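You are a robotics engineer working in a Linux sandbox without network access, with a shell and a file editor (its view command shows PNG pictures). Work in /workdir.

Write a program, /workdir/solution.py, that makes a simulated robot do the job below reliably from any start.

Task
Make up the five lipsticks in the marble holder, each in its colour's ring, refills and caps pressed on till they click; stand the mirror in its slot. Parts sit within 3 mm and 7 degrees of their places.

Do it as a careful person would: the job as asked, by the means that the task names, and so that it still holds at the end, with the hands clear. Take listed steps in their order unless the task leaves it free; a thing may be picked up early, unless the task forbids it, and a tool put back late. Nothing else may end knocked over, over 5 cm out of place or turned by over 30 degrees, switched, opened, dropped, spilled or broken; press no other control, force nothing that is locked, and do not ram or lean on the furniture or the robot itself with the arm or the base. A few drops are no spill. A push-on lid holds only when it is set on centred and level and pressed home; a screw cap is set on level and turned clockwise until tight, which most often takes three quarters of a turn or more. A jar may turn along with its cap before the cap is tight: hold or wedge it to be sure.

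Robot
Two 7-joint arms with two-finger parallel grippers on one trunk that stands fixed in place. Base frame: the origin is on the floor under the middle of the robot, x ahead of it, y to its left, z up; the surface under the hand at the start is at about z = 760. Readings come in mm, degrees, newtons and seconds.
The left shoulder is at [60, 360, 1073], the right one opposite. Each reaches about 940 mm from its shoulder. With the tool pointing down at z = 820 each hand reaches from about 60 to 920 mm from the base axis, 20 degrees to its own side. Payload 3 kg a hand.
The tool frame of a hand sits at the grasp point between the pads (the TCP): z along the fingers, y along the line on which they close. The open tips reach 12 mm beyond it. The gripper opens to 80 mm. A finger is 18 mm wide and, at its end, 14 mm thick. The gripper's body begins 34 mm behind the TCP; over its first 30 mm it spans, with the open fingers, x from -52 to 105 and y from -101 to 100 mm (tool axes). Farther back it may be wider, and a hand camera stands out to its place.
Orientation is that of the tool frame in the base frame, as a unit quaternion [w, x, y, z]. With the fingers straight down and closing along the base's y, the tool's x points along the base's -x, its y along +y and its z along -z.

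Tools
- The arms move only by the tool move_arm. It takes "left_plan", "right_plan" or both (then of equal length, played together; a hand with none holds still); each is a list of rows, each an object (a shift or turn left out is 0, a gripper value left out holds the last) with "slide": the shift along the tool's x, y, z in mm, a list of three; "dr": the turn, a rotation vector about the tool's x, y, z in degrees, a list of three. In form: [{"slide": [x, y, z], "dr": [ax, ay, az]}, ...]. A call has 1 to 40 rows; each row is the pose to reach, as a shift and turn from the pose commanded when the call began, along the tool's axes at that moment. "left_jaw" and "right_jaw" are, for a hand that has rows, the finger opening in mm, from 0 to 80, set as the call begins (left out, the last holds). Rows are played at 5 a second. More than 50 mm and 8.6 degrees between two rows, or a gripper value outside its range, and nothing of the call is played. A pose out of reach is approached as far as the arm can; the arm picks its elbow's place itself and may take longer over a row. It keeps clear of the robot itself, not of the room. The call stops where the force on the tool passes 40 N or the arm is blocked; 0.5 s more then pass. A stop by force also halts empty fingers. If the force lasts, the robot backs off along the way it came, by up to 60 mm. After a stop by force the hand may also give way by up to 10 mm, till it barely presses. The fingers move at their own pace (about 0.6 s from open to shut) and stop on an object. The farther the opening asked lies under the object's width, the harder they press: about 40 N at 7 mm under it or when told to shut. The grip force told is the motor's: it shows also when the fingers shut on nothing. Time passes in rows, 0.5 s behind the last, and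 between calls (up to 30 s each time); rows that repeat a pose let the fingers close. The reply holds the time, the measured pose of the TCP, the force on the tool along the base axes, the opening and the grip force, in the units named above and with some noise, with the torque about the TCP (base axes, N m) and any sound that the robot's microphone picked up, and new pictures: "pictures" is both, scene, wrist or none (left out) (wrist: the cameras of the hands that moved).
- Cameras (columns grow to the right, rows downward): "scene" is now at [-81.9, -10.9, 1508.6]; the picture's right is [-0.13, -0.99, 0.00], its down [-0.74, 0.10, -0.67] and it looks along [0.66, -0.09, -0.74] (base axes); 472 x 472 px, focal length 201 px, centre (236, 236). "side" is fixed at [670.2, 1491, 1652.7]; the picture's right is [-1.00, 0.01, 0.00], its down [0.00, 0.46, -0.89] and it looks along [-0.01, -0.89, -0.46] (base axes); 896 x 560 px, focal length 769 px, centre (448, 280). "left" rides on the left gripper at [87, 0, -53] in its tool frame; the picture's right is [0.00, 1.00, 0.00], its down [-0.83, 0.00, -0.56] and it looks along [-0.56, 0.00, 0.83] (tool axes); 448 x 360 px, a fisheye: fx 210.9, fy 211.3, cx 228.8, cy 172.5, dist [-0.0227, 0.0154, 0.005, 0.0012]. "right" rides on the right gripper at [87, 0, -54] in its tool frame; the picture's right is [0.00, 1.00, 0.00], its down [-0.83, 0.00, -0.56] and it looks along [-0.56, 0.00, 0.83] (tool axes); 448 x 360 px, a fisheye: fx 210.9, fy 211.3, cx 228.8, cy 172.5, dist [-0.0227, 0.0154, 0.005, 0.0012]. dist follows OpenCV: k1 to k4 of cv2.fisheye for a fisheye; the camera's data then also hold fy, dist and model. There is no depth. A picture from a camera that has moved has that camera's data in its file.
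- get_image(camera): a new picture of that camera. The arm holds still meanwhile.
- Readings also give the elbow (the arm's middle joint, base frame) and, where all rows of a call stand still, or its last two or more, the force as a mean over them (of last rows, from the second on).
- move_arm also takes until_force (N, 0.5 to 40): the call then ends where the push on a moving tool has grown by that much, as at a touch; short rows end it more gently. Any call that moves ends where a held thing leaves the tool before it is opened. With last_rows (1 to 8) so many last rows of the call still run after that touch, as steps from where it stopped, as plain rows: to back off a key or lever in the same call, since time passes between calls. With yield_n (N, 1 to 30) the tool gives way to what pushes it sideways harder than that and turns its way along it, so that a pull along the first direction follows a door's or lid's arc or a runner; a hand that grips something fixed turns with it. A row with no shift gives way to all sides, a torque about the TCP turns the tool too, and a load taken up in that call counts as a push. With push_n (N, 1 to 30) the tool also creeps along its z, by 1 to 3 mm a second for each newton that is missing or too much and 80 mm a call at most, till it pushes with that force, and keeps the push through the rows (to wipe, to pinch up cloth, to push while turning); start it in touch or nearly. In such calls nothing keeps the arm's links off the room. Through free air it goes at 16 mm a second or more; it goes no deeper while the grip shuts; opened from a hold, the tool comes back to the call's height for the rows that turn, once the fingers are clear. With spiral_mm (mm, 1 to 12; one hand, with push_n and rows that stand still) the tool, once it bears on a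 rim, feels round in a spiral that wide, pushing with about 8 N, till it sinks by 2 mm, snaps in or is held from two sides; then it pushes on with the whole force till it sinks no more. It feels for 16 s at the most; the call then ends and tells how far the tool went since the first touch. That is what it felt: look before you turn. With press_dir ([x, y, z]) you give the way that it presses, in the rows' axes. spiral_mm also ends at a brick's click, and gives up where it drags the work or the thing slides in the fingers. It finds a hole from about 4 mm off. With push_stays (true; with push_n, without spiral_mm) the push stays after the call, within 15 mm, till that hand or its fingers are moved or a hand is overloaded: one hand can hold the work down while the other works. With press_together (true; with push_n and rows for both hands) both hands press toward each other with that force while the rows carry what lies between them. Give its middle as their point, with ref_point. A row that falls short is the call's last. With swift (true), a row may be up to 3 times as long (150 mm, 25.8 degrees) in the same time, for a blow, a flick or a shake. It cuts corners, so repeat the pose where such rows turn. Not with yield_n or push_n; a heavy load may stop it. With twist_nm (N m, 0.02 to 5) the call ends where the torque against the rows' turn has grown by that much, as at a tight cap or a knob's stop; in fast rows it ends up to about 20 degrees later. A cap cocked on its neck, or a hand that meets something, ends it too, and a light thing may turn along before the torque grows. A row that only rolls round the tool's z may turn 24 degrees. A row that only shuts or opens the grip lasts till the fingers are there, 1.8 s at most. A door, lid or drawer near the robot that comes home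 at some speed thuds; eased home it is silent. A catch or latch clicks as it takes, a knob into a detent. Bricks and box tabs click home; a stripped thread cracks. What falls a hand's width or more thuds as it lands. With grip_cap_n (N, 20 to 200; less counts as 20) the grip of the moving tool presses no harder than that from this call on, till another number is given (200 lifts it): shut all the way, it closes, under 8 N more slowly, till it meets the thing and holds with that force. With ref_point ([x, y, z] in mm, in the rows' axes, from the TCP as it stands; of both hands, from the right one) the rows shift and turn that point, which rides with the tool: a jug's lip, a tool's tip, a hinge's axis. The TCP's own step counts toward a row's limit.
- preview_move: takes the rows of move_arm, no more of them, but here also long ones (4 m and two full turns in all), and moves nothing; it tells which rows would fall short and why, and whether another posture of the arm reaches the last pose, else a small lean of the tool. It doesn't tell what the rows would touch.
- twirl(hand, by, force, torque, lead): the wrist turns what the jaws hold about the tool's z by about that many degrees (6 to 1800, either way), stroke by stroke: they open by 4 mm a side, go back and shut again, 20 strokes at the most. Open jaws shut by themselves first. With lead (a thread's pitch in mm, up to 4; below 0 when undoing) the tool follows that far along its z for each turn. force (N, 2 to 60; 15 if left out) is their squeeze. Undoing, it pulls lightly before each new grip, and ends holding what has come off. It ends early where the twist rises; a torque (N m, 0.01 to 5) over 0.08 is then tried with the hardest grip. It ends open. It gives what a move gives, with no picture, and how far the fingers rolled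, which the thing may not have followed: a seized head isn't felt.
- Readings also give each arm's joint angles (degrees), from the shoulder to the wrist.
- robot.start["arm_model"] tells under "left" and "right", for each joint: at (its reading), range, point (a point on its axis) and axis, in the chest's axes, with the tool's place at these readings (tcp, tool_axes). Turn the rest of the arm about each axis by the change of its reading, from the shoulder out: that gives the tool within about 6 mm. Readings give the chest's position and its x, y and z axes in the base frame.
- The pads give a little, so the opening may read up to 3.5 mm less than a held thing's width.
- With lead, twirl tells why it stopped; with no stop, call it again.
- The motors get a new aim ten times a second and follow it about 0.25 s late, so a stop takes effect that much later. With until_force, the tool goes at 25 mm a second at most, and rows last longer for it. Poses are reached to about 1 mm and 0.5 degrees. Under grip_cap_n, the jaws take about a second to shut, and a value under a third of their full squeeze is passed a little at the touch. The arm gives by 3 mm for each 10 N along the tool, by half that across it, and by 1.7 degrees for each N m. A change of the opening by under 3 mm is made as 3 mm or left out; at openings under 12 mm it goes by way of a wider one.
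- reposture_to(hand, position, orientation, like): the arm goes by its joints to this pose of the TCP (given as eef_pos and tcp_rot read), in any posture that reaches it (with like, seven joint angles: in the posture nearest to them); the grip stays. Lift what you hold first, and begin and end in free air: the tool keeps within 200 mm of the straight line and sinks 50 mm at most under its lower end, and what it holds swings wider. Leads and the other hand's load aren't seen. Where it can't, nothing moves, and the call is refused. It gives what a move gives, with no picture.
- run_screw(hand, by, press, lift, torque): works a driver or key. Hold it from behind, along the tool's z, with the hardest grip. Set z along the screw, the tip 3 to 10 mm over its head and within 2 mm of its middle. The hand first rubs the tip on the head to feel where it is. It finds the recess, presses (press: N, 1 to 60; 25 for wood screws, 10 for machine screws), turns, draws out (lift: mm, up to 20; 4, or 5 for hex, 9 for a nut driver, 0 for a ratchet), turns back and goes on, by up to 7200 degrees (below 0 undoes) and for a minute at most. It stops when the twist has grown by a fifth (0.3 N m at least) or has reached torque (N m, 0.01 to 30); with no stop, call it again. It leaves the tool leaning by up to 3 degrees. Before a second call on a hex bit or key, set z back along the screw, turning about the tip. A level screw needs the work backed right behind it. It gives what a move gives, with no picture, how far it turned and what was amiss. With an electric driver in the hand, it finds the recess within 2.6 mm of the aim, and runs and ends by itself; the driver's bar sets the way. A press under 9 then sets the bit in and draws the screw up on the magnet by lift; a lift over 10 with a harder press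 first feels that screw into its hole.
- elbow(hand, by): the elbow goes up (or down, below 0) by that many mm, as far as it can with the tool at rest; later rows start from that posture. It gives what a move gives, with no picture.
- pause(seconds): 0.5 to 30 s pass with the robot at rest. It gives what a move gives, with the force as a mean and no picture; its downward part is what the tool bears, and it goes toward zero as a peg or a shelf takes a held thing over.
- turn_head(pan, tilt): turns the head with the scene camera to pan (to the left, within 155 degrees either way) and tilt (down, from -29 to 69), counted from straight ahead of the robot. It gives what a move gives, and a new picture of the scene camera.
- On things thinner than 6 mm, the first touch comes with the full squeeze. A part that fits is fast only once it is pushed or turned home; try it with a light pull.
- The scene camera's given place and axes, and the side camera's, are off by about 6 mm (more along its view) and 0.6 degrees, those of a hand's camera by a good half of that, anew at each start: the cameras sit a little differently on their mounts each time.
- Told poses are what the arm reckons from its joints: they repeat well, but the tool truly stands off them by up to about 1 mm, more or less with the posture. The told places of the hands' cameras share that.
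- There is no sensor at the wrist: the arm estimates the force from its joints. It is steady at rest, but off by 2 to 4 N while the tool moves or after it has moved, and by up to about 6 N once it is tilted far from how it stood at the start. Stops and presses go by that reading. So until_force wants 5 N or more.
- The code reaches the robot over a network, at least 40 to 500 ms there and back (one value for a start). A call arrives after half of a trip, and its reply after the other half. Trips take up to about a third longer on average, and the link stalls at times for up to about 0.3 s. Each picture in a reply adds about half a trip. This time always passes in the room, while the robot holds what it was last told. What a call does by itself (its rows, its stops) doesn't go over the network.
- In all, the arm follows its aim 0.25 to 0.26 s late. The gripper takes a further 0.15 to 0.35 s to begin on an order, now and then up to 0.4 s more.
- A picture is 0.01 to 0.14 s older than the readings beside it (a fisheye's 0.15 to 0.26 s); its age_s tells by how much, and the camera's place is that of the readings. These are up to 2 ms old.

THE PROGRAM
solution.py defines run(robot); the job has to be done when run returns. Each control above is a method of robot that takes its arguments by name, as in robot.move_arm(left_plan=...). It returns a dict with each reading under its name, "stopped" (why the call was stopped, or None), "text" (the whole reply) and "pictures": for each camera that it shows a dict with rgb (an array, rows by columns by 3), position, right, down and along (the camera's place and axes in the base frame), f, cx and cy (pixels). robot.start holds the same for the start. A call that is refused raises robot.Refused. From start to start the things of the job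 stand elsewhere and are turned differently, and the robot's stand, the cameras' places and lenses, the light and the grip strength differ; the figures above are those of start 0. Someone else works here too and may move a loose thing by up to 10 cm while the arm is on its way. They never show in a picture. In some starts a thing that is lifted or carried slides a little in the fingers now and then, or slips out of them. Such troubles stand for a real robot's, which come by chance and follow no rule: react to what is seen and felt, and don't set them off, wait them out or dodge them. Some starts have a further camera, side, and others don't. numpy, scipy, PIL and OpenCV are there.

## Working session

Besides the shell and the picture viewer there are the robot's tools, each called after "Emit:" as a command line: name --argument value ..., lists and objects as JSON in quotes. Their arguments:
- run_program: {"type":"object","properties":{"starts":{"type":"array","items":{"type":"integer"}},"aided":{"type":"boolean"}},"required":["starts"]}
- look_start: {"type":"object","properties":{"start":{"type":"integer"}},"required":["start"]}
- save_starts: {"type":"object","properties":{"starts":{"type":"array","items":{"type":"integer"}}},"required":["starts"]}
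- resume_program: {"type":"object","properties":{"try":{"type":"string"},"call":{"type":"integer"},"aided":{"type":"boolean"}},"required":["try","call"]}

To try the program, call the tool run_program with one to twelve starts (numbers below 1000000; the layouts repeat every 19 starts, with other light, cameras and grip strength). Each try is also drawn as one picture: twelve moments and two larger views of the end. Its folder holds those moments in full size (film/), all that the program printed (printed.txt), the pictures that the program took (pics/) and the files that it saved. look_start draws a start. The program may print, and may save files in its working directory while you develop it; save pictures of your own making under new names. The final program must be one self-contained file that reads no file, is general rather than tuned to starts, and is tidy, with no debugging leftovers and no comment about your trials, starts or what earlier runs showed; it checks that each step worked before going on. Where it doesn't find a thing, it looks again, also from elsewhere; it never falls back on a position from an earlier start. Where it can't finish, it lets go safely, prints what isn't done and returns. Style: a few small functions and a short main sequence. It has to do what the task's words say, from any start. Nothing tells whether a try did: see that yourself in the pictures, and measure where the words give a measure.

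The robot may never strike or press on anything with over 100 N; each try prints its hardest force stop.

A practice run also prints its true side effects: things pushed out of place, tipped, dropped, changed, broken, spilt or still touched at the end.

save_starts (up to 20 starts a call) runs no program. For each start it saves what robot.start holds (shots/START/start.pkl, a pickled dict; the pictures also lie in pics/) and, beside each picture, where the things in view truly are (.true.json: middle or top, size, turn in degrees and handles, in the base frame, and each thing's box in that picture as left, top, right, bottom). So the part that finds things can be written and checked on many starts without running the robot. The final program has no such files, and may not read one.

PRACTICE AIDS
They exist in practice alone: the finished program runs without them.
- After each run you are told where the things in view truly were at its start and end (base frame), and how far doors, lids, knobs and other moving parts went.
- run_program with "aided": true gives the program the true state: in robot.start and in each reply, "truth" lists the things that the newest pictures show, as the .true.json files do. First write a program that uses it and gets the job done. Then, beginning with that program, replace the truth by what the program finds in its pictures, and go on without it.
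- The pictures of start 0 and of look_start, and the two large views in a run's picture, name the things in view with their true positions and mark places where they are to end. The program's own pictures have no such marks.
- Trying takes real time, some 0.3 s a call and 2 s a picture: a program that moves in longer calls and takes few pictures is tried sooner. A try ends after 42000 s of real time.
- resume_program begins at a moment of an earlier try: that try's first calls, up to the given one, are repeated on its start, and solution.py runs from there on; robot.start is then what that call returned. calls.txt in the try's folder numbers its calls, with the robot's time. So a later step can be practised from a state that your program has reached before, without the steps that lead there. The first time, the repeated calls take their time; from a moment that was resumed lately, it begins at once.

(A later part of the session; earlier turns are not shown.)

View /workdir/v/a.png

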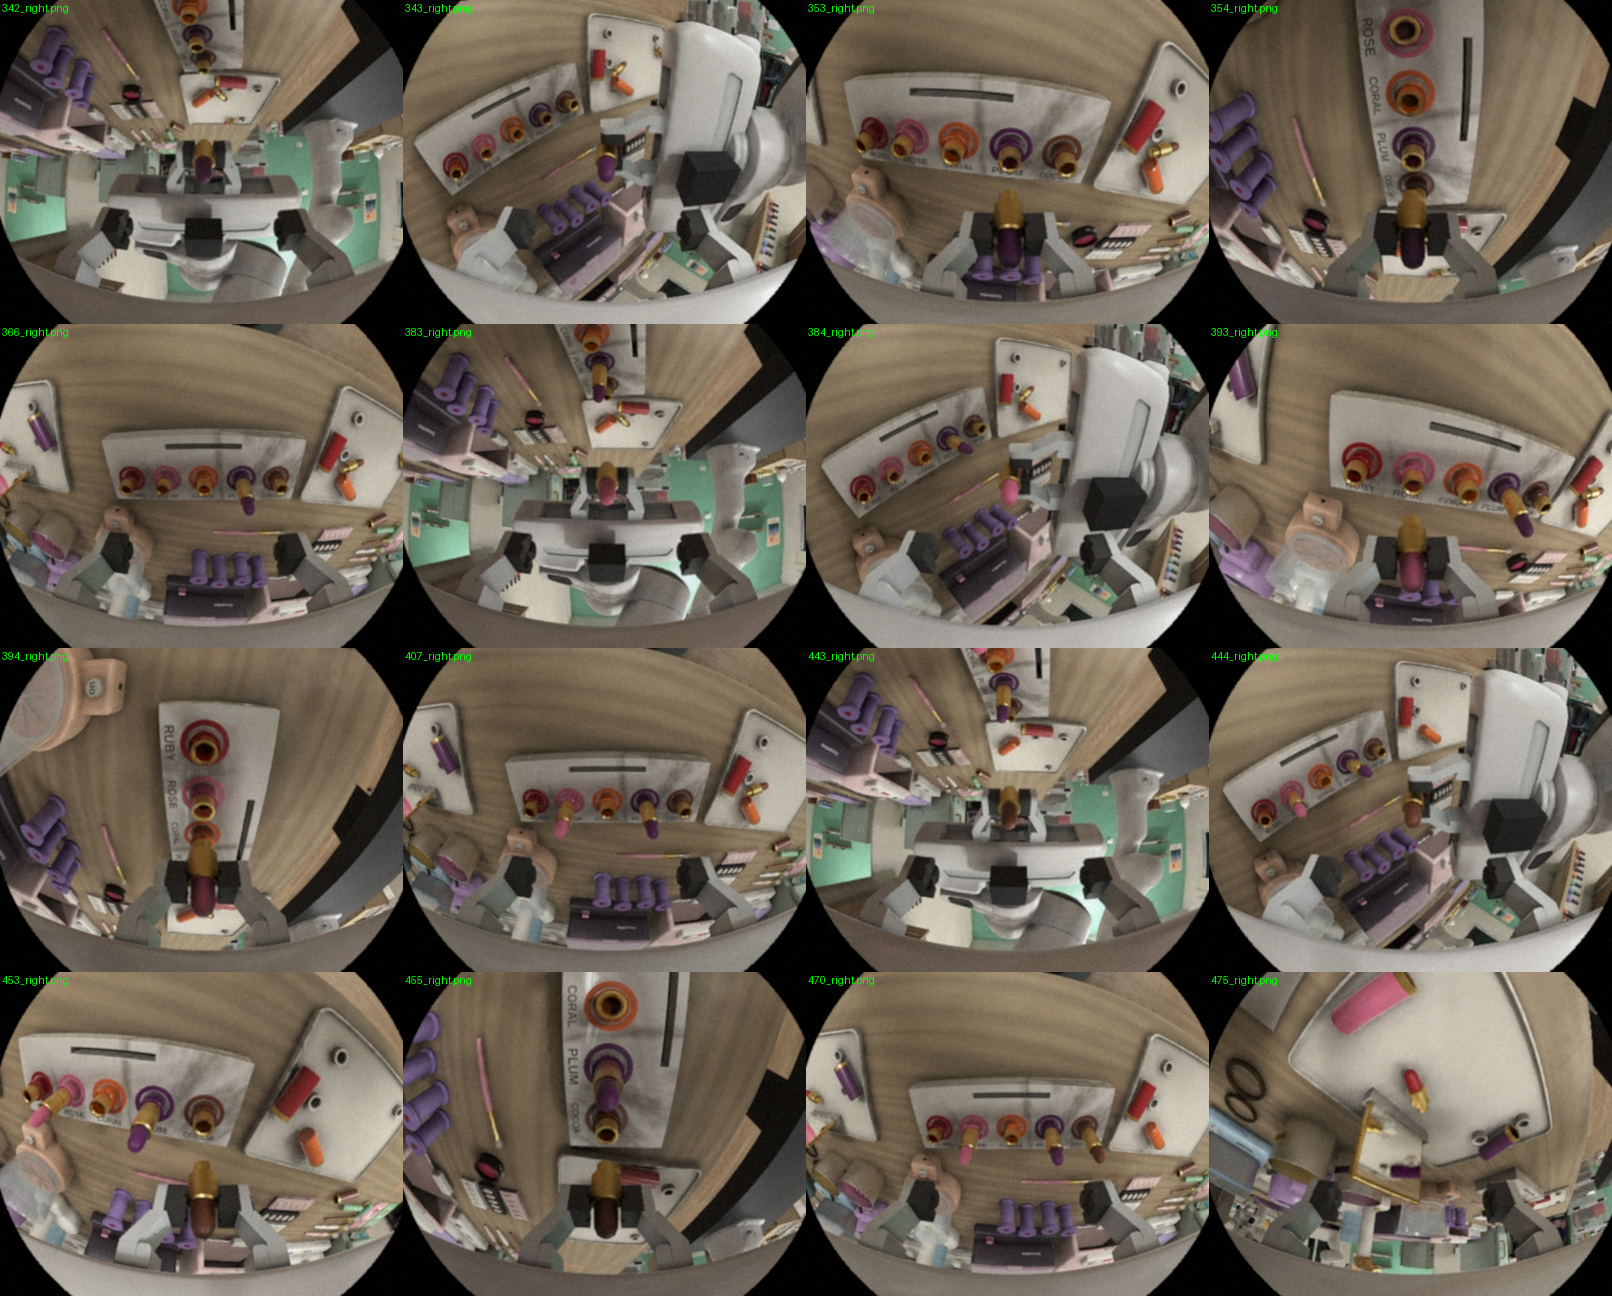

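View /workdir/v/b.png

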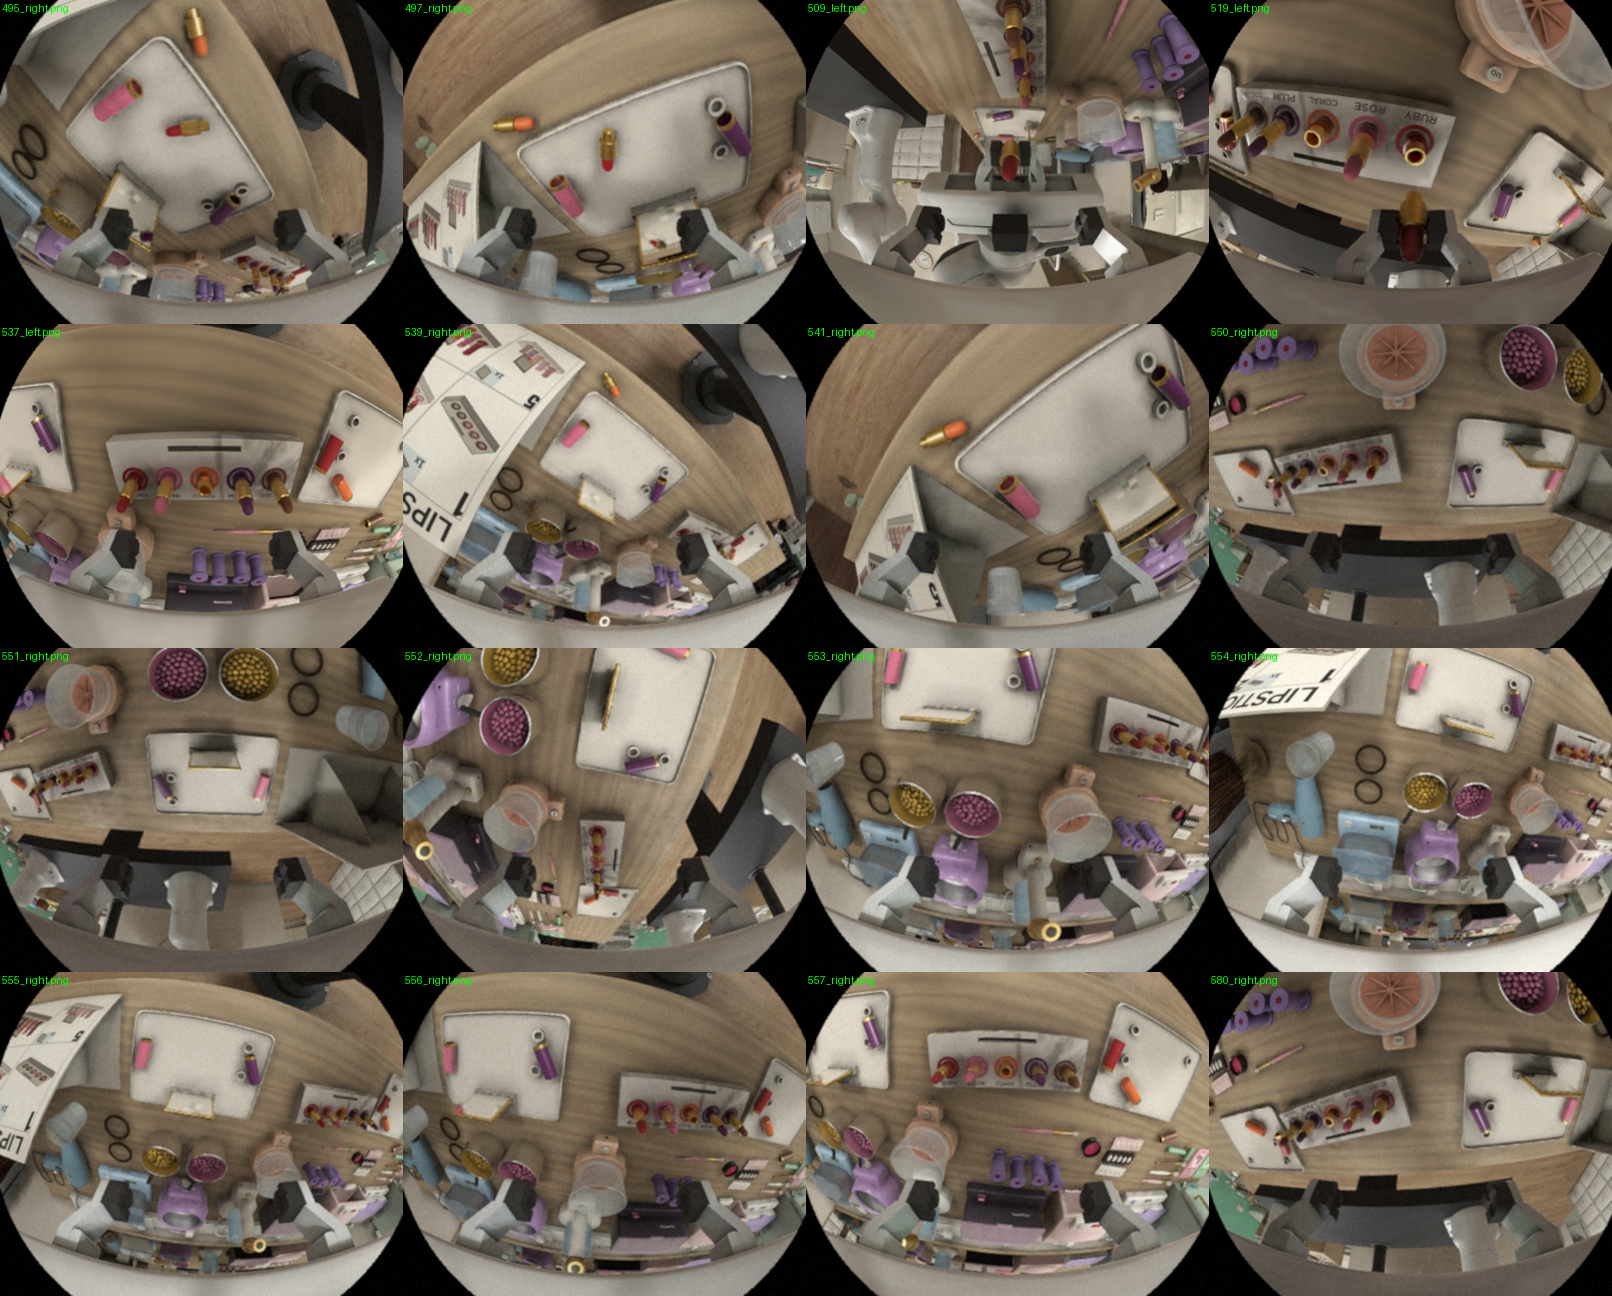

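```bash
cd /workdir && wc -l src/*.py && cat ed.py run.sh
```

```text
    99 src/a_base.py
   107 src/b_view.py
    98 src/c_holder.py
   350 src/d_things.py
   183 src/e_scene.py
   178 src/f_arm.py
   339 src/g_plan.py
   218 src/h_survey.py
   458 src/i_job.py
  2030 total
def sub(f,a,b):
    s=open(f).read(); assert a in s,(f,a); open(f,'w').write(s.replace(a,b,1))
def between(f,a,b,new):
    s=open(f).read(); i=s.index(a); j=s.index(b,i) if b else len(s); open(f,'w').write(s[:i]+new+s[j:])
A,B,C,D,S,F,G,H,J=['/workdir/src/'+n+'.py' for n in 'a_base b_view c_holder d_things e_scene f_arm g_plan h_survey i_job'.split()]
#!/bin/sh
cd /workdir && cat src/*.py > sol.py && printf '\n\ndef dbg(*a): pass\nSTATE = {}\n' >> sol.py && cat src/*.py ${1:-/dev/null} dev_tail.py > solution.py && python3 -c "import sol"
```

```bash
cd /workdir && sed -n 478,510p runs/036_start122/calls.txt; for n in 539 541 550; do cat runs/036_start122/pics/${n}_right.json; echo; done; grep -n "^def \|^class \|    def " solution.py
```

```text
478 1037.9 s move_arm
479 1039.5 s move_arm
480 1040.8 s move_arm
481 1043.8 s move_arm
482 1045.4 s move_arm
483 1052.8 s move_arm
484 1055.3 s move_arm
485 1058.3 s move_arm
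486 1060.3 s move_arm
487 1060.6 s preview_move
488 1061.6 s move_arm
489 1064.8 s move_arm
490 1067.2 s move_arm
491 1068.8 s move_arm
492 1069.7 s move_arm
493 1071.7 s move_arm
494 1072.7 s move_arm
495 1079.3 s move_arm
496 1081.6 s move_arm
497 1084.9 s move_arm
498 1088.3 s move_arm
499 1090.6 s move_arm
500 1092.7 s move_arm
501 1095.0 s move_arm
502 1097.0 s move_arm
503 1098.0 s move_arm
504 1100.9 s move_arm
505 1110.2 s move_arm
506 1111.0 s move_arm
507 1114.7 s move_arm
508 1118.0 s move_arm
509 1121.2 s move_arm
510 1124.1 s move_arm
{"position": [331.4, -548.9, 1084.1], "right": [-0.6062, 0.7953, 0.0009], "down": [0.6587, 0.5014, 0.561], "along": [0.4457, 0.3407, -0.8279], "f": 210.9, "cx": 228.8, "cy": 172.5, "fy": 211.3, "dist": [-0.0227, 0.0154, 0.005, 0.0012], "model": "fisheye", "age_s": 0.218}
{"position": [331.7, -437.5, 919.7], "right": [0.6679, 0.7403, 0.077], "down": [0.5326, -0.5476, 0.6454], "along": [0.5199, -0.3901, -0.76], "f": 210.9, "cx": 228.8, "cy": 172.5, "fy": 211.3, "dist": [-0.0227, 0.0154, 0.005, 0.0012], "model": "fisheye", "age_s": 0.238}
{"position": [644.7, -230.8, 1047.5], "right": [-0.0013, -1.0, 0.0019], "down": [-0.8248, 0.0022, 0.5654], "along": [-0.5654, -0.0008, -0.8248], "f": 210.9, "cx": 228.8, "cy": 172.5, "fy": 211.3, "dist": [-0.0227, 0.0154, 0.005, 0.0012], "model": "fisheye", "age_s": 0.222}
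36:class Trouble(Exception):
42:def unit(v):
47:def heading(angle):
53:def bearing(v):
57:def turn(vector):
61:def at_height(point, z):
65:def at_level(points, z):
69:def ramp(x, low, high):
73:def beyond(a, b):
78:def grid(*ranges):
82:def place(pose, local):
89:def refine(score, start, spread, rounds=10, count=40):
107:class Eye:
110:    def __init__(self):
115:    def pixel_rays(self, picture):
126:def fisheye_gain(angle, k):
131:class View:
134:    def __init__(self, picture, eye, opening):
148:    def aim(self, mount):
153:    def clear_of_hand(self, opening):
160:    def project(self, points):
168:    def sample(self, image, points):
173:    def merit(self, points):
179:    def looks(self, name):
193:    def blend(self, colour):
201:    def hue(self):
215:def ring_score(view, colour, centres):
217:    def circle(image, radius):
224:def search_holder(views):
241:def sight_rings(view, holder, reach):
254:def fit_holder(views, holder):
256:    def rings(poses, radius):
259:    def score(poses, inner, outer):
271:def parts_in_ring(view, colour, ring):
275:    def share(name, radius, low, high):
283:def marble_white(views, holder):
289:def calibrate(eye, views, holder):
296:    def errors(x):
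314:def depth_in(pose, points, half=TRAY_HALF, corner=TRAY_CORNER):
321:def fit_tray(views, tray, spread):
328:    def score(poses, gap):
343:def mosaic(views, name, cells):
352:def best_matches(image, cells, kernel, angles, count):
361:def search_tray(views, cells):
362:    def kernel(angle):
370:def search_stands(views, tray):
381:def on_mirror(poses, local):
389:def mirror_edges():
396:def mirror_score(views, poses):
414:def fit_mirror(views, mirror, spread=(2.5, 2.5, 1.5, 0, 0)):
418:def search_mirror(views, cells, foot):
420:    def kernel(angle):
429:def fit_crooked(views, mirror):
436:def hide(view, corners):
443:def mirror_outline(mirror):
450:class Part:
459:    def __str__(self):
463:    def length(self):
467:    def radius(self):
470:    def point(self, s):
474:    def carried(self, old, new):
479:    def gap(self, points):
488:def half_height(kind, rise):
495:def floor_at(trays, points):
499:class Patch:
502:    def __init__(self, views, colour, centre, step, reach=36, most=4, least=0.4):
520:    def cover(self, kind, centres, axes, grown=0):
539:    def gain(self, kind, centres, axes):
544:    def shares(self, part):
552:    def rated(self, part):
558:    def fit_resting(self, part, trays, spread, rounds=7):
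560:        def poses(rows):
569:    def fit_free(self, part, shifts, tilts, spread=2):
571:        def poses(rows):
578:    def fit(self, part, trays):
588:    def guess(self, kind, colour, seed, trays):
601:    def paint_chroma(self, part):
608:def outline(part, margin=0.5):
616:def hide_part(views, part, margin=0.5):
621:def paint_seeds(views, colour, cells, wanted):
629:def detect(views, colour, seed, trays):
639:def find_parts(views, cells, wanted, trays):
667:def floor_masks(view, trays):
669:    def blur(image, width):
686:def flatness(views, cells):
697:def clutter_heights(views, cells, trays):
715:def gaps_around(tops):
717:    def across(mask):
726:class Scene:
729:    def __init__(self):
737:    def side_of(self, point):
740:    def in_holder(self, point):
743:    def due(self, kind):
747:    def unclicked(self, kind):
751:    def tries_at(self, part):
755:    def seat(self, kind, colour):
760:    def slot(self):
764:    def hide_fixtures(self, views):
774:    def map_clutter(self, views, sign, extent):
787:    def clutter_gap(self, points):
791:    def blocks(self):
800:    def without(self, part):
805:    def gap(self, points):
810:        def add(centre, reach, top, gap):
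823:    def identify(self, kind):
828:        def misfit(part, colour):
848:def attitude(yaw, lean=(0, 0)):
853:def lean_of(direction):
857:def yaw_and_lean(axes):
862:def angle_between(axes, other):
866:class Arm:
869:    def __init__(self, robot, side):
875:    def call(self, control, **arguments):
881:    def read(self, reply):
891:    def pose(self):
895:    def load(self):
900:    def transit(self):
904:    def centred(self, part):
910:    def wrist_turn(self, position, yaw):
915:    def overreach(self, positions, axes):
919:    def cramp(self, positions, axes):
924:    def outward(self, position):
927:    def within_reach(self, position, axes):
930:    def lift_elbow(self):
935:    def twisted(self):
938:    def reposture(self, position, axes):
946:    def untwist(self, position, axes):
950:    def path(self, start, end, step):
964:    def plan(self, poses):
969:    def move(self, position=None, axes=None, step=35, hold=0, jaw=None, **options):
981:    def go(self, position=None, axes=None, **options):
991:    def shift(self, vector, step=35, **options):
994:    def set_jaw(self, opening):
998:    def grips(self, least, most):
1001:    def reaches(self, *poses):
1007:    def view(self):
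1013:    def look(self, position=None, axes=None, jaw=None):
1020:def mirrored(points):
1046:class Plan:
1059:def in_base(positions, axes, local):
1063:def fingers(openings):
1067:def body_room(scene, arm, positions, axes):
1077:def finger_room(scene, positions, axes, openings):
1083:def risk(room):
1087:def grasp_poses(part, rows):
1095:def width_between(part, positions, axes):
1102:def reaching_pitch(scene, arm, part):
1107:def posture_score(scene, arm, part, positions, axes):
1116:def grip_score(scene, arm, part, use, rows):
1138:def room_score(scene, arm, part, positions, axes, play):
1151:def plan_grasp(scene, arm, part, use, like=None):
1153:    def score(rows):
1172:def ease(scene, arm, part):
1186:def push_poses(part, way, rows):
1206:def push_score(scene, arm, part, way, length, rows):
1221:def plan_stroke(scene, arm, part, way, length):
1223:    def score(rows):
1239:def free_pushes(scene, part, ways):
1241:    def room(points):
1253:def plan_push(scene, arm, part, ways):
1266:def plan_pushes(scene, arm, part):
1282:def plan_clearing(scene, arms, part, neighbour):
1289:def plan_seating(scene, arm, held):
1301:def plan_rest(scene, arm):
1323:def mirror_grasp(arm, mirror):
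1329:def options(scene, arms, parts):
1339:def choose(scene, arms, kind):
1366:def clear_height(scene, arm, poses, least):
1381:def travel(scene, arm, position, axes, **options):
1395:def look_from(scene, arm, position, axes):
1401:def park(scene, arm):
1409:def tour(scene, arm, stops):
1414:def find_holder(scene, arm):
1427:def calibrate_eye(scene, arm):
1437:def strip(scene, arm, extent):
1442:def survey(scene, arm):
1467:def look_twice(scene, arm, position, axes):
1475:def sight_part(scene, views, part):
1492:def sight_holder(scene, arm, look):
1506:def aim_at_holder(scene, arm, goal):
1508:    def look():
1515:def read_holder(scene, arm):
1517:    def look():
1527:def sight_held(arm):
1537:def sight_mirror(scene, arm):
1552:def sight_held_mirror(arm, drop):
1562:def hover_over(plan):
1566:def feel_to(arm, position, slack, step=5):
1571:def rise(arm, back=0):
1578:def holds(arm, part, slack=1.5):
1582:def check_load(arm):
1587:def reach_down(arm, position, axes, opening, way=-UP):
1596:def accept(scene, plan):
1603:def approach(scene, plan):
1624:def pick(scene, plan):
1639:def push(scene, plan):
1648:def sight_load(giver, taker, part):
1662:def pass_over(scene, giver, taker):
1695:def put_down(scene, arm):
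1715:def lower_into(arm, home, axes, depth, slack, step=1.5, taps=25):
1732:def press(arm):
1741:def press_from_above(arm, seat):
1751:def press_home(scene, arm, seat):
1767:def insert(scene, arm):
1782:def press_again(scene, arms, kind, colour):
1794:def take_mirror(arm, mirror):
1804:def steady_mirror(arm):
1812:def bear_down(arm, position, force):
1821:def set_mirror(arm, slot, rim):
1841:def insert_mirror(scene, arm):
1851:def return_mirror(scene, arm):
1864:def free_arm(scene, arms, point):
1872:def get_ready(scene, arms):
1888:def fit_next(scene, arms, kind):
1906:def fit_all(scene, arms, kind):
1915:def stand_mirror(scene, arms):
1935:def clear_hands(scene, arms):
1950:def let_go(arm):
1960:def recover(scene, arms):
1974:def persist(step, scene, arms, *details, look_anew=True):
1988:def report(scene):
1995:def run(robot):
```

```bash
cd /workdir && cat src/a_base.py | sed -n 1,40p; cat src/g_plan.py
```

```text
"""Make up five lipsticks in the marble holder and stand the mirror in its slot.

Everything is found with the two wrist cameras, which are first calibrated on the
holder's rings. Standing parts go straight to the holder. A lying part is lifted by
its lower end and passed to the other hand, which takes it along its axis.
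Lengths are in mm, angles in degrees, forces in N; a part's axis points from its
lower to its upper end.
"""
import contextlib
import copy
import itertools
from dataclasses import dataclass, replace

import cv2
import numpy as np
from scipy import ndimage
from scipy.optimize import least_squares, linear_sum_assignment
from scipy.spatial.transform import Rotation

UP = np.array([0.0, 0.0, 1.0])
TABLE, TRAY_FLOOR, TRAY_RIM, HOLE_FLOOR, HOLDER_TOP = 760.0, 765.0, 771.5, 768.0, 786.0

# In the order of the rings, with log(R/G) and log(B/G) of each paint.
COLOURS = {"red": (0.85, 0.03), "pink": (0.53, 0.2), "orange": (0.56, -0.38),
           "purple": (0.44, 0.42), "brown": (0.33, -0.16)}
WOOD = (0.11, -0.165)
# Each kind of part as a stack of cylinders: from, to, radius, is gold.
PROFILES = {"case": [(0, 30, 11, False), (30, 41, 8.25, True)],
            "refill": [(0, 9, 5.25, True), (9, 28, 8.2, True), (28, 43, 6, False), (43, 46, 4, False)],
            "cap": [(0, 5, 11, True), (5, 54, 11, False)]}
SEATS = {"case": HOLE_FLOOR, "refill": 799.0, "cap": 798.0}  # the height of each part's lower end when it is home
CELL = 2.0
RING_PITCH, RING_ROW, SLOT_ROW = 44.0, -10.0, 30.5


class Trouble(Exception):
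    """A step went wrong; the scene needs a new look."""


# ---------------------------------------------------------------- geometry


# ---------------------------------------------------------------- planning

def mirrored(points):
    return np.vstack([points, np.multiply(points, [1, -1, 1])])


# The hand's outline in the tool frame; a finger's y counts from its pad.
FINGER = np.vstack([grid([-9, -4.5, 0, 4.5, 9], [0, 3.5, 7, 10.5, 14], [12]).reshape(-1, 3),
                    grid([-9, 9], [0, 7], [5, -2, -9, -17, -25]).reshape(-1, 3),
                    [(x, y, z) for x in (-9, 0, 9) for y, z in ((14, 6), (14, -1), (14, -8), (21, -16), (28, -25))]])
BODY = np.vstack([[(k * x, y, z) for x, z in ((0, -35), (7.5, -35), (15, -35), (19, -45), (23, -55), (30, -75))
                   for k in (-1, 1) if x or k > 0 for y in np.linspace(-101, 101, 27)],
                  grid([-52, -44, -36, -28], [-16, -8, 0, 8, 16], [-44]).reshape(-1, 3),
                  [(x, y, z) for x, z in ((40, -76), (50, -74), (57, -71), (63, -68), (69, -64), (75, -60), (84, -54), (93, -48),
                                          (99, -57), (105, -66), (96, -86), (-52, -64), (-52, -84)) for y in (-14, -7, 0, 7, 14)],
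                  grid([-25, 25], [-101, 101], [-100]).reshape(-1, 3),
                  np.vstack([52 * CIRCLE[::3] - z * UP for z in range(107, 300, 30)])])
WRIST = np.vstack([68 * CIRCLE[::3] + z * UP for z in (-45, 0, 45)])
PAD = grid([-9, 9], [0], [-8, 12]).reshape(-1, 3)
TIP = grid([-9, 9], [0, 14], [12]).reshape(-1, 3)
# The stretch of each part that takes a grip, and the height that parts the giving fingers from the taking ones.
GRIPS = {"case": (0, 30, 20), "refill": (9, 28, 18), "cap": (0, 54, 28)}
SKEWS = {"case": 35, "refill": 22, "cap": 50}  # how far from square the fingers may shut on a part just to move it
AIM = np.array([0.5, 0, 0])  # a correction, in the tool frame, of the aim at a part's place in the holder
GOOD, FAIR, POOR, WORST = -3.0, -4.5, -8.0, -14.0


@dataclass
class Plan:
    """What an arm is to do with a part: take it to go 'in', be 'passed' on or be 'moved', or have it 'pushed'."""
    arm: Arm
    part: Part
    use: str
    score: float
    position: np.ndarray = None
    axes: np.ndarray = None
    opening: float = 0.0
    row: np.ndarray = None
    stroke: np.ndarray = None


def in_base(positions, axes, local):
    return positions[..., None, :] + local @ np.swapaxes(axes, -1, -2)


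def fingers(openings):
    return mirrored(FINGER) + np.multiply.outer(openings, mirrored(0 * FINGER + [0, 0.5, 0]))


def body_room(scene, arm, positions, axes):
    """For each pose, the room left around the gripper's body, its camera and the wrist."""
    points = in_base(positions, axes, BODY)
    joint = positions - 210 * axes[..., 2]
    wrist = (joint + 88 * unit(at_level(arm.shoulder - joint, 0)))[..., None, :] + WRIST
    known = np.minimum(scene.gap(points), points[..., 2] - TRAY_FLOOR)
    unknown = scene.clutter_gap(np.concatenate([points, wrist], -2)).min(-1) - 2
    return np.minimum(known.min(-1) - 0.3 * np.maximum(2 - known, 0).sum(-1), unknown) - 3


def finger_room(scene, positions, axes, openings):
    points = in_base(positions, axes, fingers(openings))
    floor = points[..., 2] - floor_at(scene.trays.values(), positions)[..., None]
    return np.minimum.reduce([scene.gap(points), scene.clutter_gap(points), floor + 0.7]).min(-1)


def risk(room):
    return 4 * np.exp(-np.maximum(room, 0)) + 8 * np.maximum(-room, 0)


def grasp_poses(part, rows):
    """Tool poses for rows of: spin about the part's axis, pitch from along it, height on it, offset across it, skew."""
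    first = unit(np.cross(part.axis, [0, 1, 0] if abs(part.axis[2]) > 0.9 else UP))
    spun = np.column_stack([first, np.cross(part.axis, first), part.axis]) @ turn(rows[:, :1] * UP)
    axes = spun @ turn(rows[:, 1:2] * [0, 1, 0]) @ attitude(0) @ turn(rows[:, 4:5] * UP)
    return part.point(rows[:, 2]) + rows[:, 3:4] * spun[..., 0], axes


def width_between(part, positions, axes):
    """The opening at which the pads first touch the part."""
    skin = np.vstack([np.linspace(*np.split(rims, 2), 9).reshape(-1, 3) for rims in outline(part, 0)])
    local = (skin - positions[:, None]) @ axes
    return 2 * np.maximum((abs(local[..., 1]) * ramp(abs(local[..., 0]), 16, 11)).max(-1), part.radius)


def reaching_pitch(scene, arm, part):
    """The slant in the fingers that a part needs for this arm to reach its place with the hand leaning."""
    return np.clip(0.35 * arm.overreach(scene.seat(part.kind, part.colour).centre + 60 * UP, attitude(0)), 0, 20)


def posture_score(scene, arm, part, positions, axes):
    """How well these poses at a part suit the arm; those that failed there before count less."""
    lean = np.degrees(np.arccos(np.clip(-axes[:, 2, 2], -1, 1)))
    twist = abs(arm.wrist_turn(part.centre, bearing(-axes[..., 0].T))[1])
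    excess = [lean - 32, twist + 0.8 * lean - 150, arm.overreach(positions, axes) / 10, arm.cramp(positions, axes) / 10]
    repeats = sum(np.einsum("nij,ij->n", axes, other) > 2.94 for other in scene.tries_at(part))
    return -(lean / 25) ** 2 - (twist / 170) ** 4 - 2.5 * repeats - 2 * np.maximum(excess, 0).sum(0)


def grip_score(scene, arm, part, use, rows):
    """How good these grips are in free air."""
    positions, axes = grasp_poses(part, rows)
    low, high, split = GRIPS[part.kind]
    line = (part.point(np.arange(low + 0.5, high)) - positions[:, None]) @ axes
    bite = ramp(np.minimum(9 - abs(line[..., 0]), 10 - abs(line[..., 2] - 2)), -2, 4).sum(-1)
    pad = (in_base(positions, axes, PAD) - part.point(0)) @ part.axis
    skew = np.degrees(np.arcsin(np.minimum(abs(axes[..., 1] @ part.axis), 1)))
    if part.kind != "refill":
        skew = np.minimum(skew, 30 + 2 * (90 - skew))  # from end to end
    lowest = in_base(positions, axes, mirrored(TIP + [0, part.radius, 0]))[..., 2].min(-1)
    excess = [10 * (1.5 - bite), skew - SKEWS[part.kind], floor_at(scene.trays.values(), part.centre) - lowest,
              abs(line[..., 1].mean(-1)) - (0 if part.kind == "refill" else 6) - 3]
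    if use == "in":
        excess += [abs(rows[:, 1]) - 24, 5 * (abs(rows[:, 3]) - 0.5), 5 * (split - pad.min(-1)), 5 * (5 - bite),
                   reaching_pitch(scene, arm, part) - abs(rows[:, 1])]
    if use == "passed":
        excess += [rows[:, 1] + 88, -160 - rows[:, 1], 5 * (pad.max(-1) - split + 1), 5 * (3.5 - bite)]
    return posture_score(scene, arm, part, positions, axes) + 1.5 * np.log(np.clip(bite, 0.1, 12) / 12) \
        - (skew / SKEWS[part.kind]) ** 2 - 2 * np.maximum(excess, 0).sum(0)


def room_score(scene, arm, part, positions, axes, play):
    """How clear of other things the hand stays as it comes to these grips, with some play a side, and shuts."""
    others, width = scene.without(part), width_between(part, positions, axes)
    opening = np.minimum(width + 2 * np.clip(play, 1, 6), 80)
    near = np.minimum.reduce([finger_room(others, positions, axes, width)] +
                             [finger_room(others, positions - back * axes[..., 2], axes, opening) for back in (0, 8, 18)])
    wide = np.minimum(*(body_room(scene, arm, positions - back * axes[..., 2], axes) for back in (0, 20)))
    score = -risk(near / 1.3) - risk(wide / 4) - risk((opening - width) / 2.6) - 0.01 * abs(width + 2 * play - opening)
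    if scene.tries_at(part):  # what stood in the way may be larger than it looks
        score -= 4 * np.exp(-np.maximum(scene.clutter_gap(in_base(positions, axes, BODY)).min(-1), 0) / 14)
    return score


def plan_grasp(scene, arm, part, use, like=None):
    """The best grasp of a part for a use, or the best one near an earlier grasp."""
    def score(rows):
        rows = rows * free
        return grip_score(scene, arm, part, use, rows) + room_score(scene, arm, part, *grasp_poses(part, rows), rows[:, 5])
    pitch, offset = {"in": ((-24, 24), 0.5), "passed": ((-160, -88), 14), "moved": ((-180, 180), 14)}[use]
    free = np.array([1, 1, 1, 1, use == "moved", 1])
    rows = free * np.random.default_rng(0).uniform([0, pitch[0], -5, -offset, -95, 1.5],
                                                   [360, pitch[1], part.length + 5, offset, 95, 5], (120000, 6))
    axes = grasp_poses(part, rows)[1]
    alike = np.einsum("nij,ij->n", axes, like.axes) > 2.8 if like else True
    rows = rows[np.argsort(~((axes[:, 2, 2] < -0.82) & alike), kind="stable")[:600 if like else 10000]]
    rows = rows[np.argsort(grip_score(scene, arm, part, use, rows) < -7, kind="stable")[:700 if use == "moved" else 300]]
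    starts = [*rows[np.argsort(-score(rows))[:4]], *([like.row] if like else [])]
    spread = [5, 4, 2, min(offset, 1.5), 5, 0.7]
    row, best = max((refine(score, start, spread, 10, 20) for start in starts), key=lambda fit: fit[1])
    positions, axes = grasp_poses(part, free * row[None])
    opening = width_between(part, positions, axes)[0] + 2 * np.clip(row[5], 1, 6)
    return Plan(arm, part, use, best, positions[0], axes[0], opening, free * row)


def ease(scene, arm, part):
    """What a lying part's place costs a plain grasp across its middle; nil for a good place."""
    spot = part.point(np.mean(GRIPS[part.kind][:2]))
    leans = [along * part.axis + across * np.cross(UP, part.axis) for along in (-25, 0, 25) for across in (-12, 0, 12)]
    leans += [lean + 0.3 * max(arm.cramp(spot, attitude(0, lean)) + 8, 0) * -arm.outward(spot) for lean in leans[1::3]]
    axes = np.array([attitude(bearing(part.axis) + flip, lean) for flip in (0, 180) for lean in leans])
    positions = spot - 9 * axes[..., 2]
    lowest = in_base(positions, axes, mirrored(TIP + [0, part.radius + 4, 0]))[..., 2].min(-1)
    lifts = np.maximum(floor_at(scene.trays.values(), spot) + 2 - lowest, 0)
    positions += np.outer(lifts, UP)
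    scores = posture_score(scene, arm, part, positions, axes) + room_score(scene, arm, part, positions, axes, 4)
    return min((scores - 0.4 * lifts).max() + 1.5, 0)


def push_poses(part, way, rows):
    """Tool poses and openings for a push with the leading edge of one fingertip.

    The rows hold two leans, the yaw, the edge's place above the axis, behind and beside the part,
    and the opening, whose sign tells the finger.
    """
    sliding = abs(way @ part.axis) > 0.5
    middle, extent = (part.centre, part.length / 2) if sliding else (part.point(np.mean(GRIPS[part.kind][:2])), part.radius)
    axes = turn(rows[:, :3] * [1, 1, 0]) @ turn(rows[:, 2:3] * UP) @ attitude(0)
    openings = np.clip(abs(rows[:, 6]), 0, 80)
    corners = (TIP + np.multiply.outer(openings, [[0, 0.5, 0]])) * np.where(rows[:, 6:, None] < 0, [1, -1, 1], 1)
    corners = corners @ np.swapaxes(axes, 1, 2)
    lead = corners @ way - (corners @ way).max(1, keepdims=True)
    weights = np.exp(lead / 2)[..., None]
    edges = (corners * weights).sum(1) / weights.sum(1)
    edges += np.outer((corners @ way).max(1) - edges @ way, way)
    spots = middle + rows[:, 3:4] * UP - (extent + rows[:, 4:5]) * way + rows[:, 5:6] * np.cross(UP, way)
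    return spots - edges, axes, openings


def push_score(scene, arm, part, way, length, rows):
    positions, axes, openings = push_poses(part, way, rows)
    others, sliding = scene.without(part), abs(way @ part.axis) > 0.5
    stops = [positions + t * way for t in np.linspace(0, length + 3, 2 + int(length / 14))]
    near = np.minimum.reduce([finger_room(others, stop, axes, openings) for stop in stops]
                             + [part.gap(in_base(positions + z * UP, axes, fingers(openings))).min(-1) for z in (0, 5, 10)])
    wide = np.minimum.reduce([body_room(scene, arm, stop, axes) for stop in stops[::-2] + stops[:1]])
    skew = np.sin(2 * np.radians(rows[:, 2] - bearing(way))) ** 2
    # The higher the edge meets the part, the sooner it rides up on it.
    excess = [rows[:, 3] - (0.25 if sliding else 0.6) * part.radius, (rows[:, 3] - 0.3 * part.radius) / 5,
              abs(rows[:, 5]) - 0.2 * part.radius, 1 - rows[:, 4]]
    return posture_score(scene, arm, part, positions, axes) - risk(near / 1.3) - risk(wide / 4) \
        - 1.5 * np.maximum(excess, 0).sum(0) - 0.05 * rows[:, 4] - (1.2 if sliding else 0.5) * skew


def plan_stroke(scene, arm, part, way, length):
    """The best way to push a lying part so far."""
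    def score(rows):
        return push_score(scene, arm, part, way, length, rows)
    rows = np.random.default_rng(0).uniform([-30, -30, 0, 0, 3, 0, -95], [30, 30, 360, 4, 6, 0, 95], (2000, 7))
    rows[:, :2] *= np.linspace(0, 1, len(rows))[:, None] ** 0.3
    positions, axes, _ = push_poses(part, way, rows)
    rough = posture_score(scene, arm, part, positions, axes)
    for position, keep in ((positions, 500), (positions + length * way, 200)):
        best = np.argsort(-rough)[:3 * keep]
        rough[best] -= risk(body_room(scene, arm, position[best], axes[best]) / 6) - 99
    rows = rows[np.argsort(-rough)[:200]]
    row, best = max((refine(score, start, [5, 5, 8, 1.2, 1, 1, 10], 10, 20) for start in rows[np.argsort(-score(rows))[:4]]),
                    key=lambda fit: fit[1])
    positions, axes, openings = push_poses(part, way, row[None])
    return Plan(arm, part, "pushed", best, positions[0], axes[0], openings[0], row, (length + row[4]) * way)


def free_pushes(scene, part, ways):
    """Each push along these ways that runs the part into nothing and not toward the table's edge."""
    def room(points):
        return np.minimum(others.gap(points), scene.clutter_gap(points) + 2).min()
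    others, points = scene.without(part), np.vstack(outline(part, 0))
    front = min(np.mean([tray[0] for tray in scene.trays.values()]) - TRAY_HALF[0] - 28, part.centre[0] - 10)
    for way in ways:
        for length in (8, 13, 20, 30, 42, 56, 72, 90):
            swept = points + np.multiply.outer(np.arange(3, length + 4, 3), way)[:, None]
            if room(swept) < min(room(points), 0.5) - 1.5 or part.centre[0] + length * (way[0] - 0.15) < front:
                break
            yield way, length, replace(part, centre=part.centre + length * way)


def plan_push(scene, arm, part, ways):
    """The best push that brings a lying part to where it can be grasped."""
    best = Plan(arm, part, "pushed", -np.inf)
    pushes = [(ease(scene.without(part), arm, moved) - length / 80, way, length)
              for way, length, moved in free_pushes(scene, part, ways)]
    for way in ways:
        after, _, length = max((o for o in pushes if o[1] is way), key=lambda o: o[0], default=(-np.inf, way, 0))
        if after > max(best.score, POOR):
            plan = plan_stroke(scene, arm, part, way, length)
            best = max(best, replace(plan, score=plan.score + after), key=lambda plan: plan.score)
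    return best


def plan_pushes(scene, arm, part):
    """The best push along or across a lying part's axis, or the first of two if one won't do."""
    ways = list(heading(bearing(part.axis) + np.array([90, 270, 0, 180, 20, -20, 160, 200])))
    best, spent = plan_push(scene, arm, part, ways), None
    for way, length, moved in free_pushes(scene, part, ways):
        if best.score < FAIR and way is not spent:
            first = plan_stroke(scene, arm, part, way, length)
            if first.score < max(best.score, 2 * POOR):
                spent = way
            else:
                second = plan_push(scene.without(part), arm, moved, [w for w in ways[:4] if abs(w @ way) < 0.5])
                both = replace(first, score=first.score + min(second.score + 1, 0) - length / 80)
                best = max(best, both, key=lambda plan: plan.score)
    return best


def plan_clearing(scene, arms, part, neighbour):
    """Move a neighbour out of a part's way."""
    plan = plan_grasp(scene, arms[scene.side_of(neighbour.centre)], neighbour, "moved")
    after = plan_grasp(scene.without(neighbour), arms[scene.side_of(part.centre)], part, "moved").score
    return replace(plan, score=plan.score + np.clip(after + 2.5, -4, 0))


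def plan_seating(scene, arm, held):
    """The hand's pose that has a part, held like this, in its place in the holder."""
    yaws = np.arange(-180, 180, 5.0)
    axes = np.array([attitude(yaw) for yaw in yaws]) @ turn([0, np.degrees(np.arctan2(held.axis[0], -held.axis[2])), 0])
    positions = scene.seat(held.kind, held.colour).centre + axes @ (AIM - held.centre)
    askew = abs((yaws - scene.holder[2] + 90) % 180 - 90)
    twist = abs(arm.wrist_turn(positions[0], yaws)[1])
    cost = askew / 20 + np.maximum(askew - 45, 0) + twist / 100 + np.maximum(twist - 130, 0) \
        + np.maximum(arm.overreach(positions + 60 * UP, axes), 0) / 5
    return positions[cost.argmin()], axes[cost.argmin()]


def plan_rest(scene, arm):
    """The hand's pose that sets the held part down on a tray, clear of all and good to take from there."""
    held, tray, rng = arm.held, scene.trays[arm.side], np.random.default_rng(0)
    pitch = np.degrees(np.arctan2(held.axis[0], -held.axis[2]))
    lean = turn([0, (pitch + 45) % 90 - 45, 0])
    rests = []
    for x, y, yaw in rng.uniform([-60, -90, -180], [60, 90, 180], (250, 3)):
        axes = attitude(yaw) @ lean
        axis = axes @ held.axis
        part = replace(held, centre=place(tray, [[x, y, TRAY_FLOOR + half_height(held.kind, axis[2])]])[0], axis=axis)
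        position = part.centre - axes @ held.centre
        room = min(scene.gap(np.vstack(outline(part, 10))).min(), body_room(scene, arm, position, axes),
                   finger_room(scene, position + 3 * UP, axes, arm.opening + 12))
        twist = max(abs(arm.wrist_turn(position, a)[1]) for a in (yaw, yaw if abs(axis[2]) > 0.7 else bearing(axis)))
        apart = min([np.linalg.norm(other.centre - part.centre) for other in scene.parts] + [80])
        strain = max(twist - 120, arm.overreach(position, axes), arm.cramp(position, axes) + 15, 0)
        rests.append((min(room, 4) - strain + apart / 30 - np.hypot(x, y) / 100, part, position, axes))
    rests = sorted(rests, key=lambda o: -o[0])[:8]
    use = "in" if rests[0][1].axis[2] > 0.9 else "passed"
    return max(rests, key=lambda o: o[0] + plan_grasp(scene, arm, o[1], use).score)[2:]


def mirror_grasp(arm, mirror):
    foot, grip = on_mirror(mirror, np.outer([0, MIRROR_GRIP], UP))
    yaw = min(mirror[2] + np.array([0, 180]), key=lambda yaw: abs(arm.wrist_turn(grip, yaw)[1]))
    return grip, attitude(yaw, lean_of(foot - grip))


def options(scene, arms, parts):
    """Plans for these parts, in rounds from the most to the least direct."""
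    jobs = [(arms[scene.side_of(part.centre)], part) for part in parts]
    yield (plan_grasp(scene, arm, part, "in" if part.axis[2] > 0.9 else "passed") for arm, part in jobs)
    yield (plan_grasp(scene, arm, part, "moved") for arm, part in jobs)
    yield (plan_clearing(scene, arms, part, other) for part in parts for other in scene.parts
           if other is not part and np.linalg.norm(other.centre - part.centre) < 70)
    yield (plan_pushes(scene, arm, part) for arm, part in jobs if abs(part.axis[2]) < 0.7)


def choose(scene, arms, kind):
    """The plan for the next part of a kind: the first that is good, else the best of the first round with a fair one."""
    parts = [part for colour, part in scene.identify(kind).items() if colour in scene.due(kind)]
    if not parts:
        scene.search = scene.search % (len(RANGES) - 1) + 1
        raise Trouble(f"no {kind} shows")
    best = None
    for plans in options(scene, arms, sorted(parts, key=lambda part: len(scene.tries_at(part)))):
        for plan in plans:
            dbg('  option', str(plan.part), plan.use, plan.score)
            if plan.score > GOOD:
                return plan
            best = plan if best is None or plan.score > best.score else best
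        if best.score > FAIR:
            break
    return best
```

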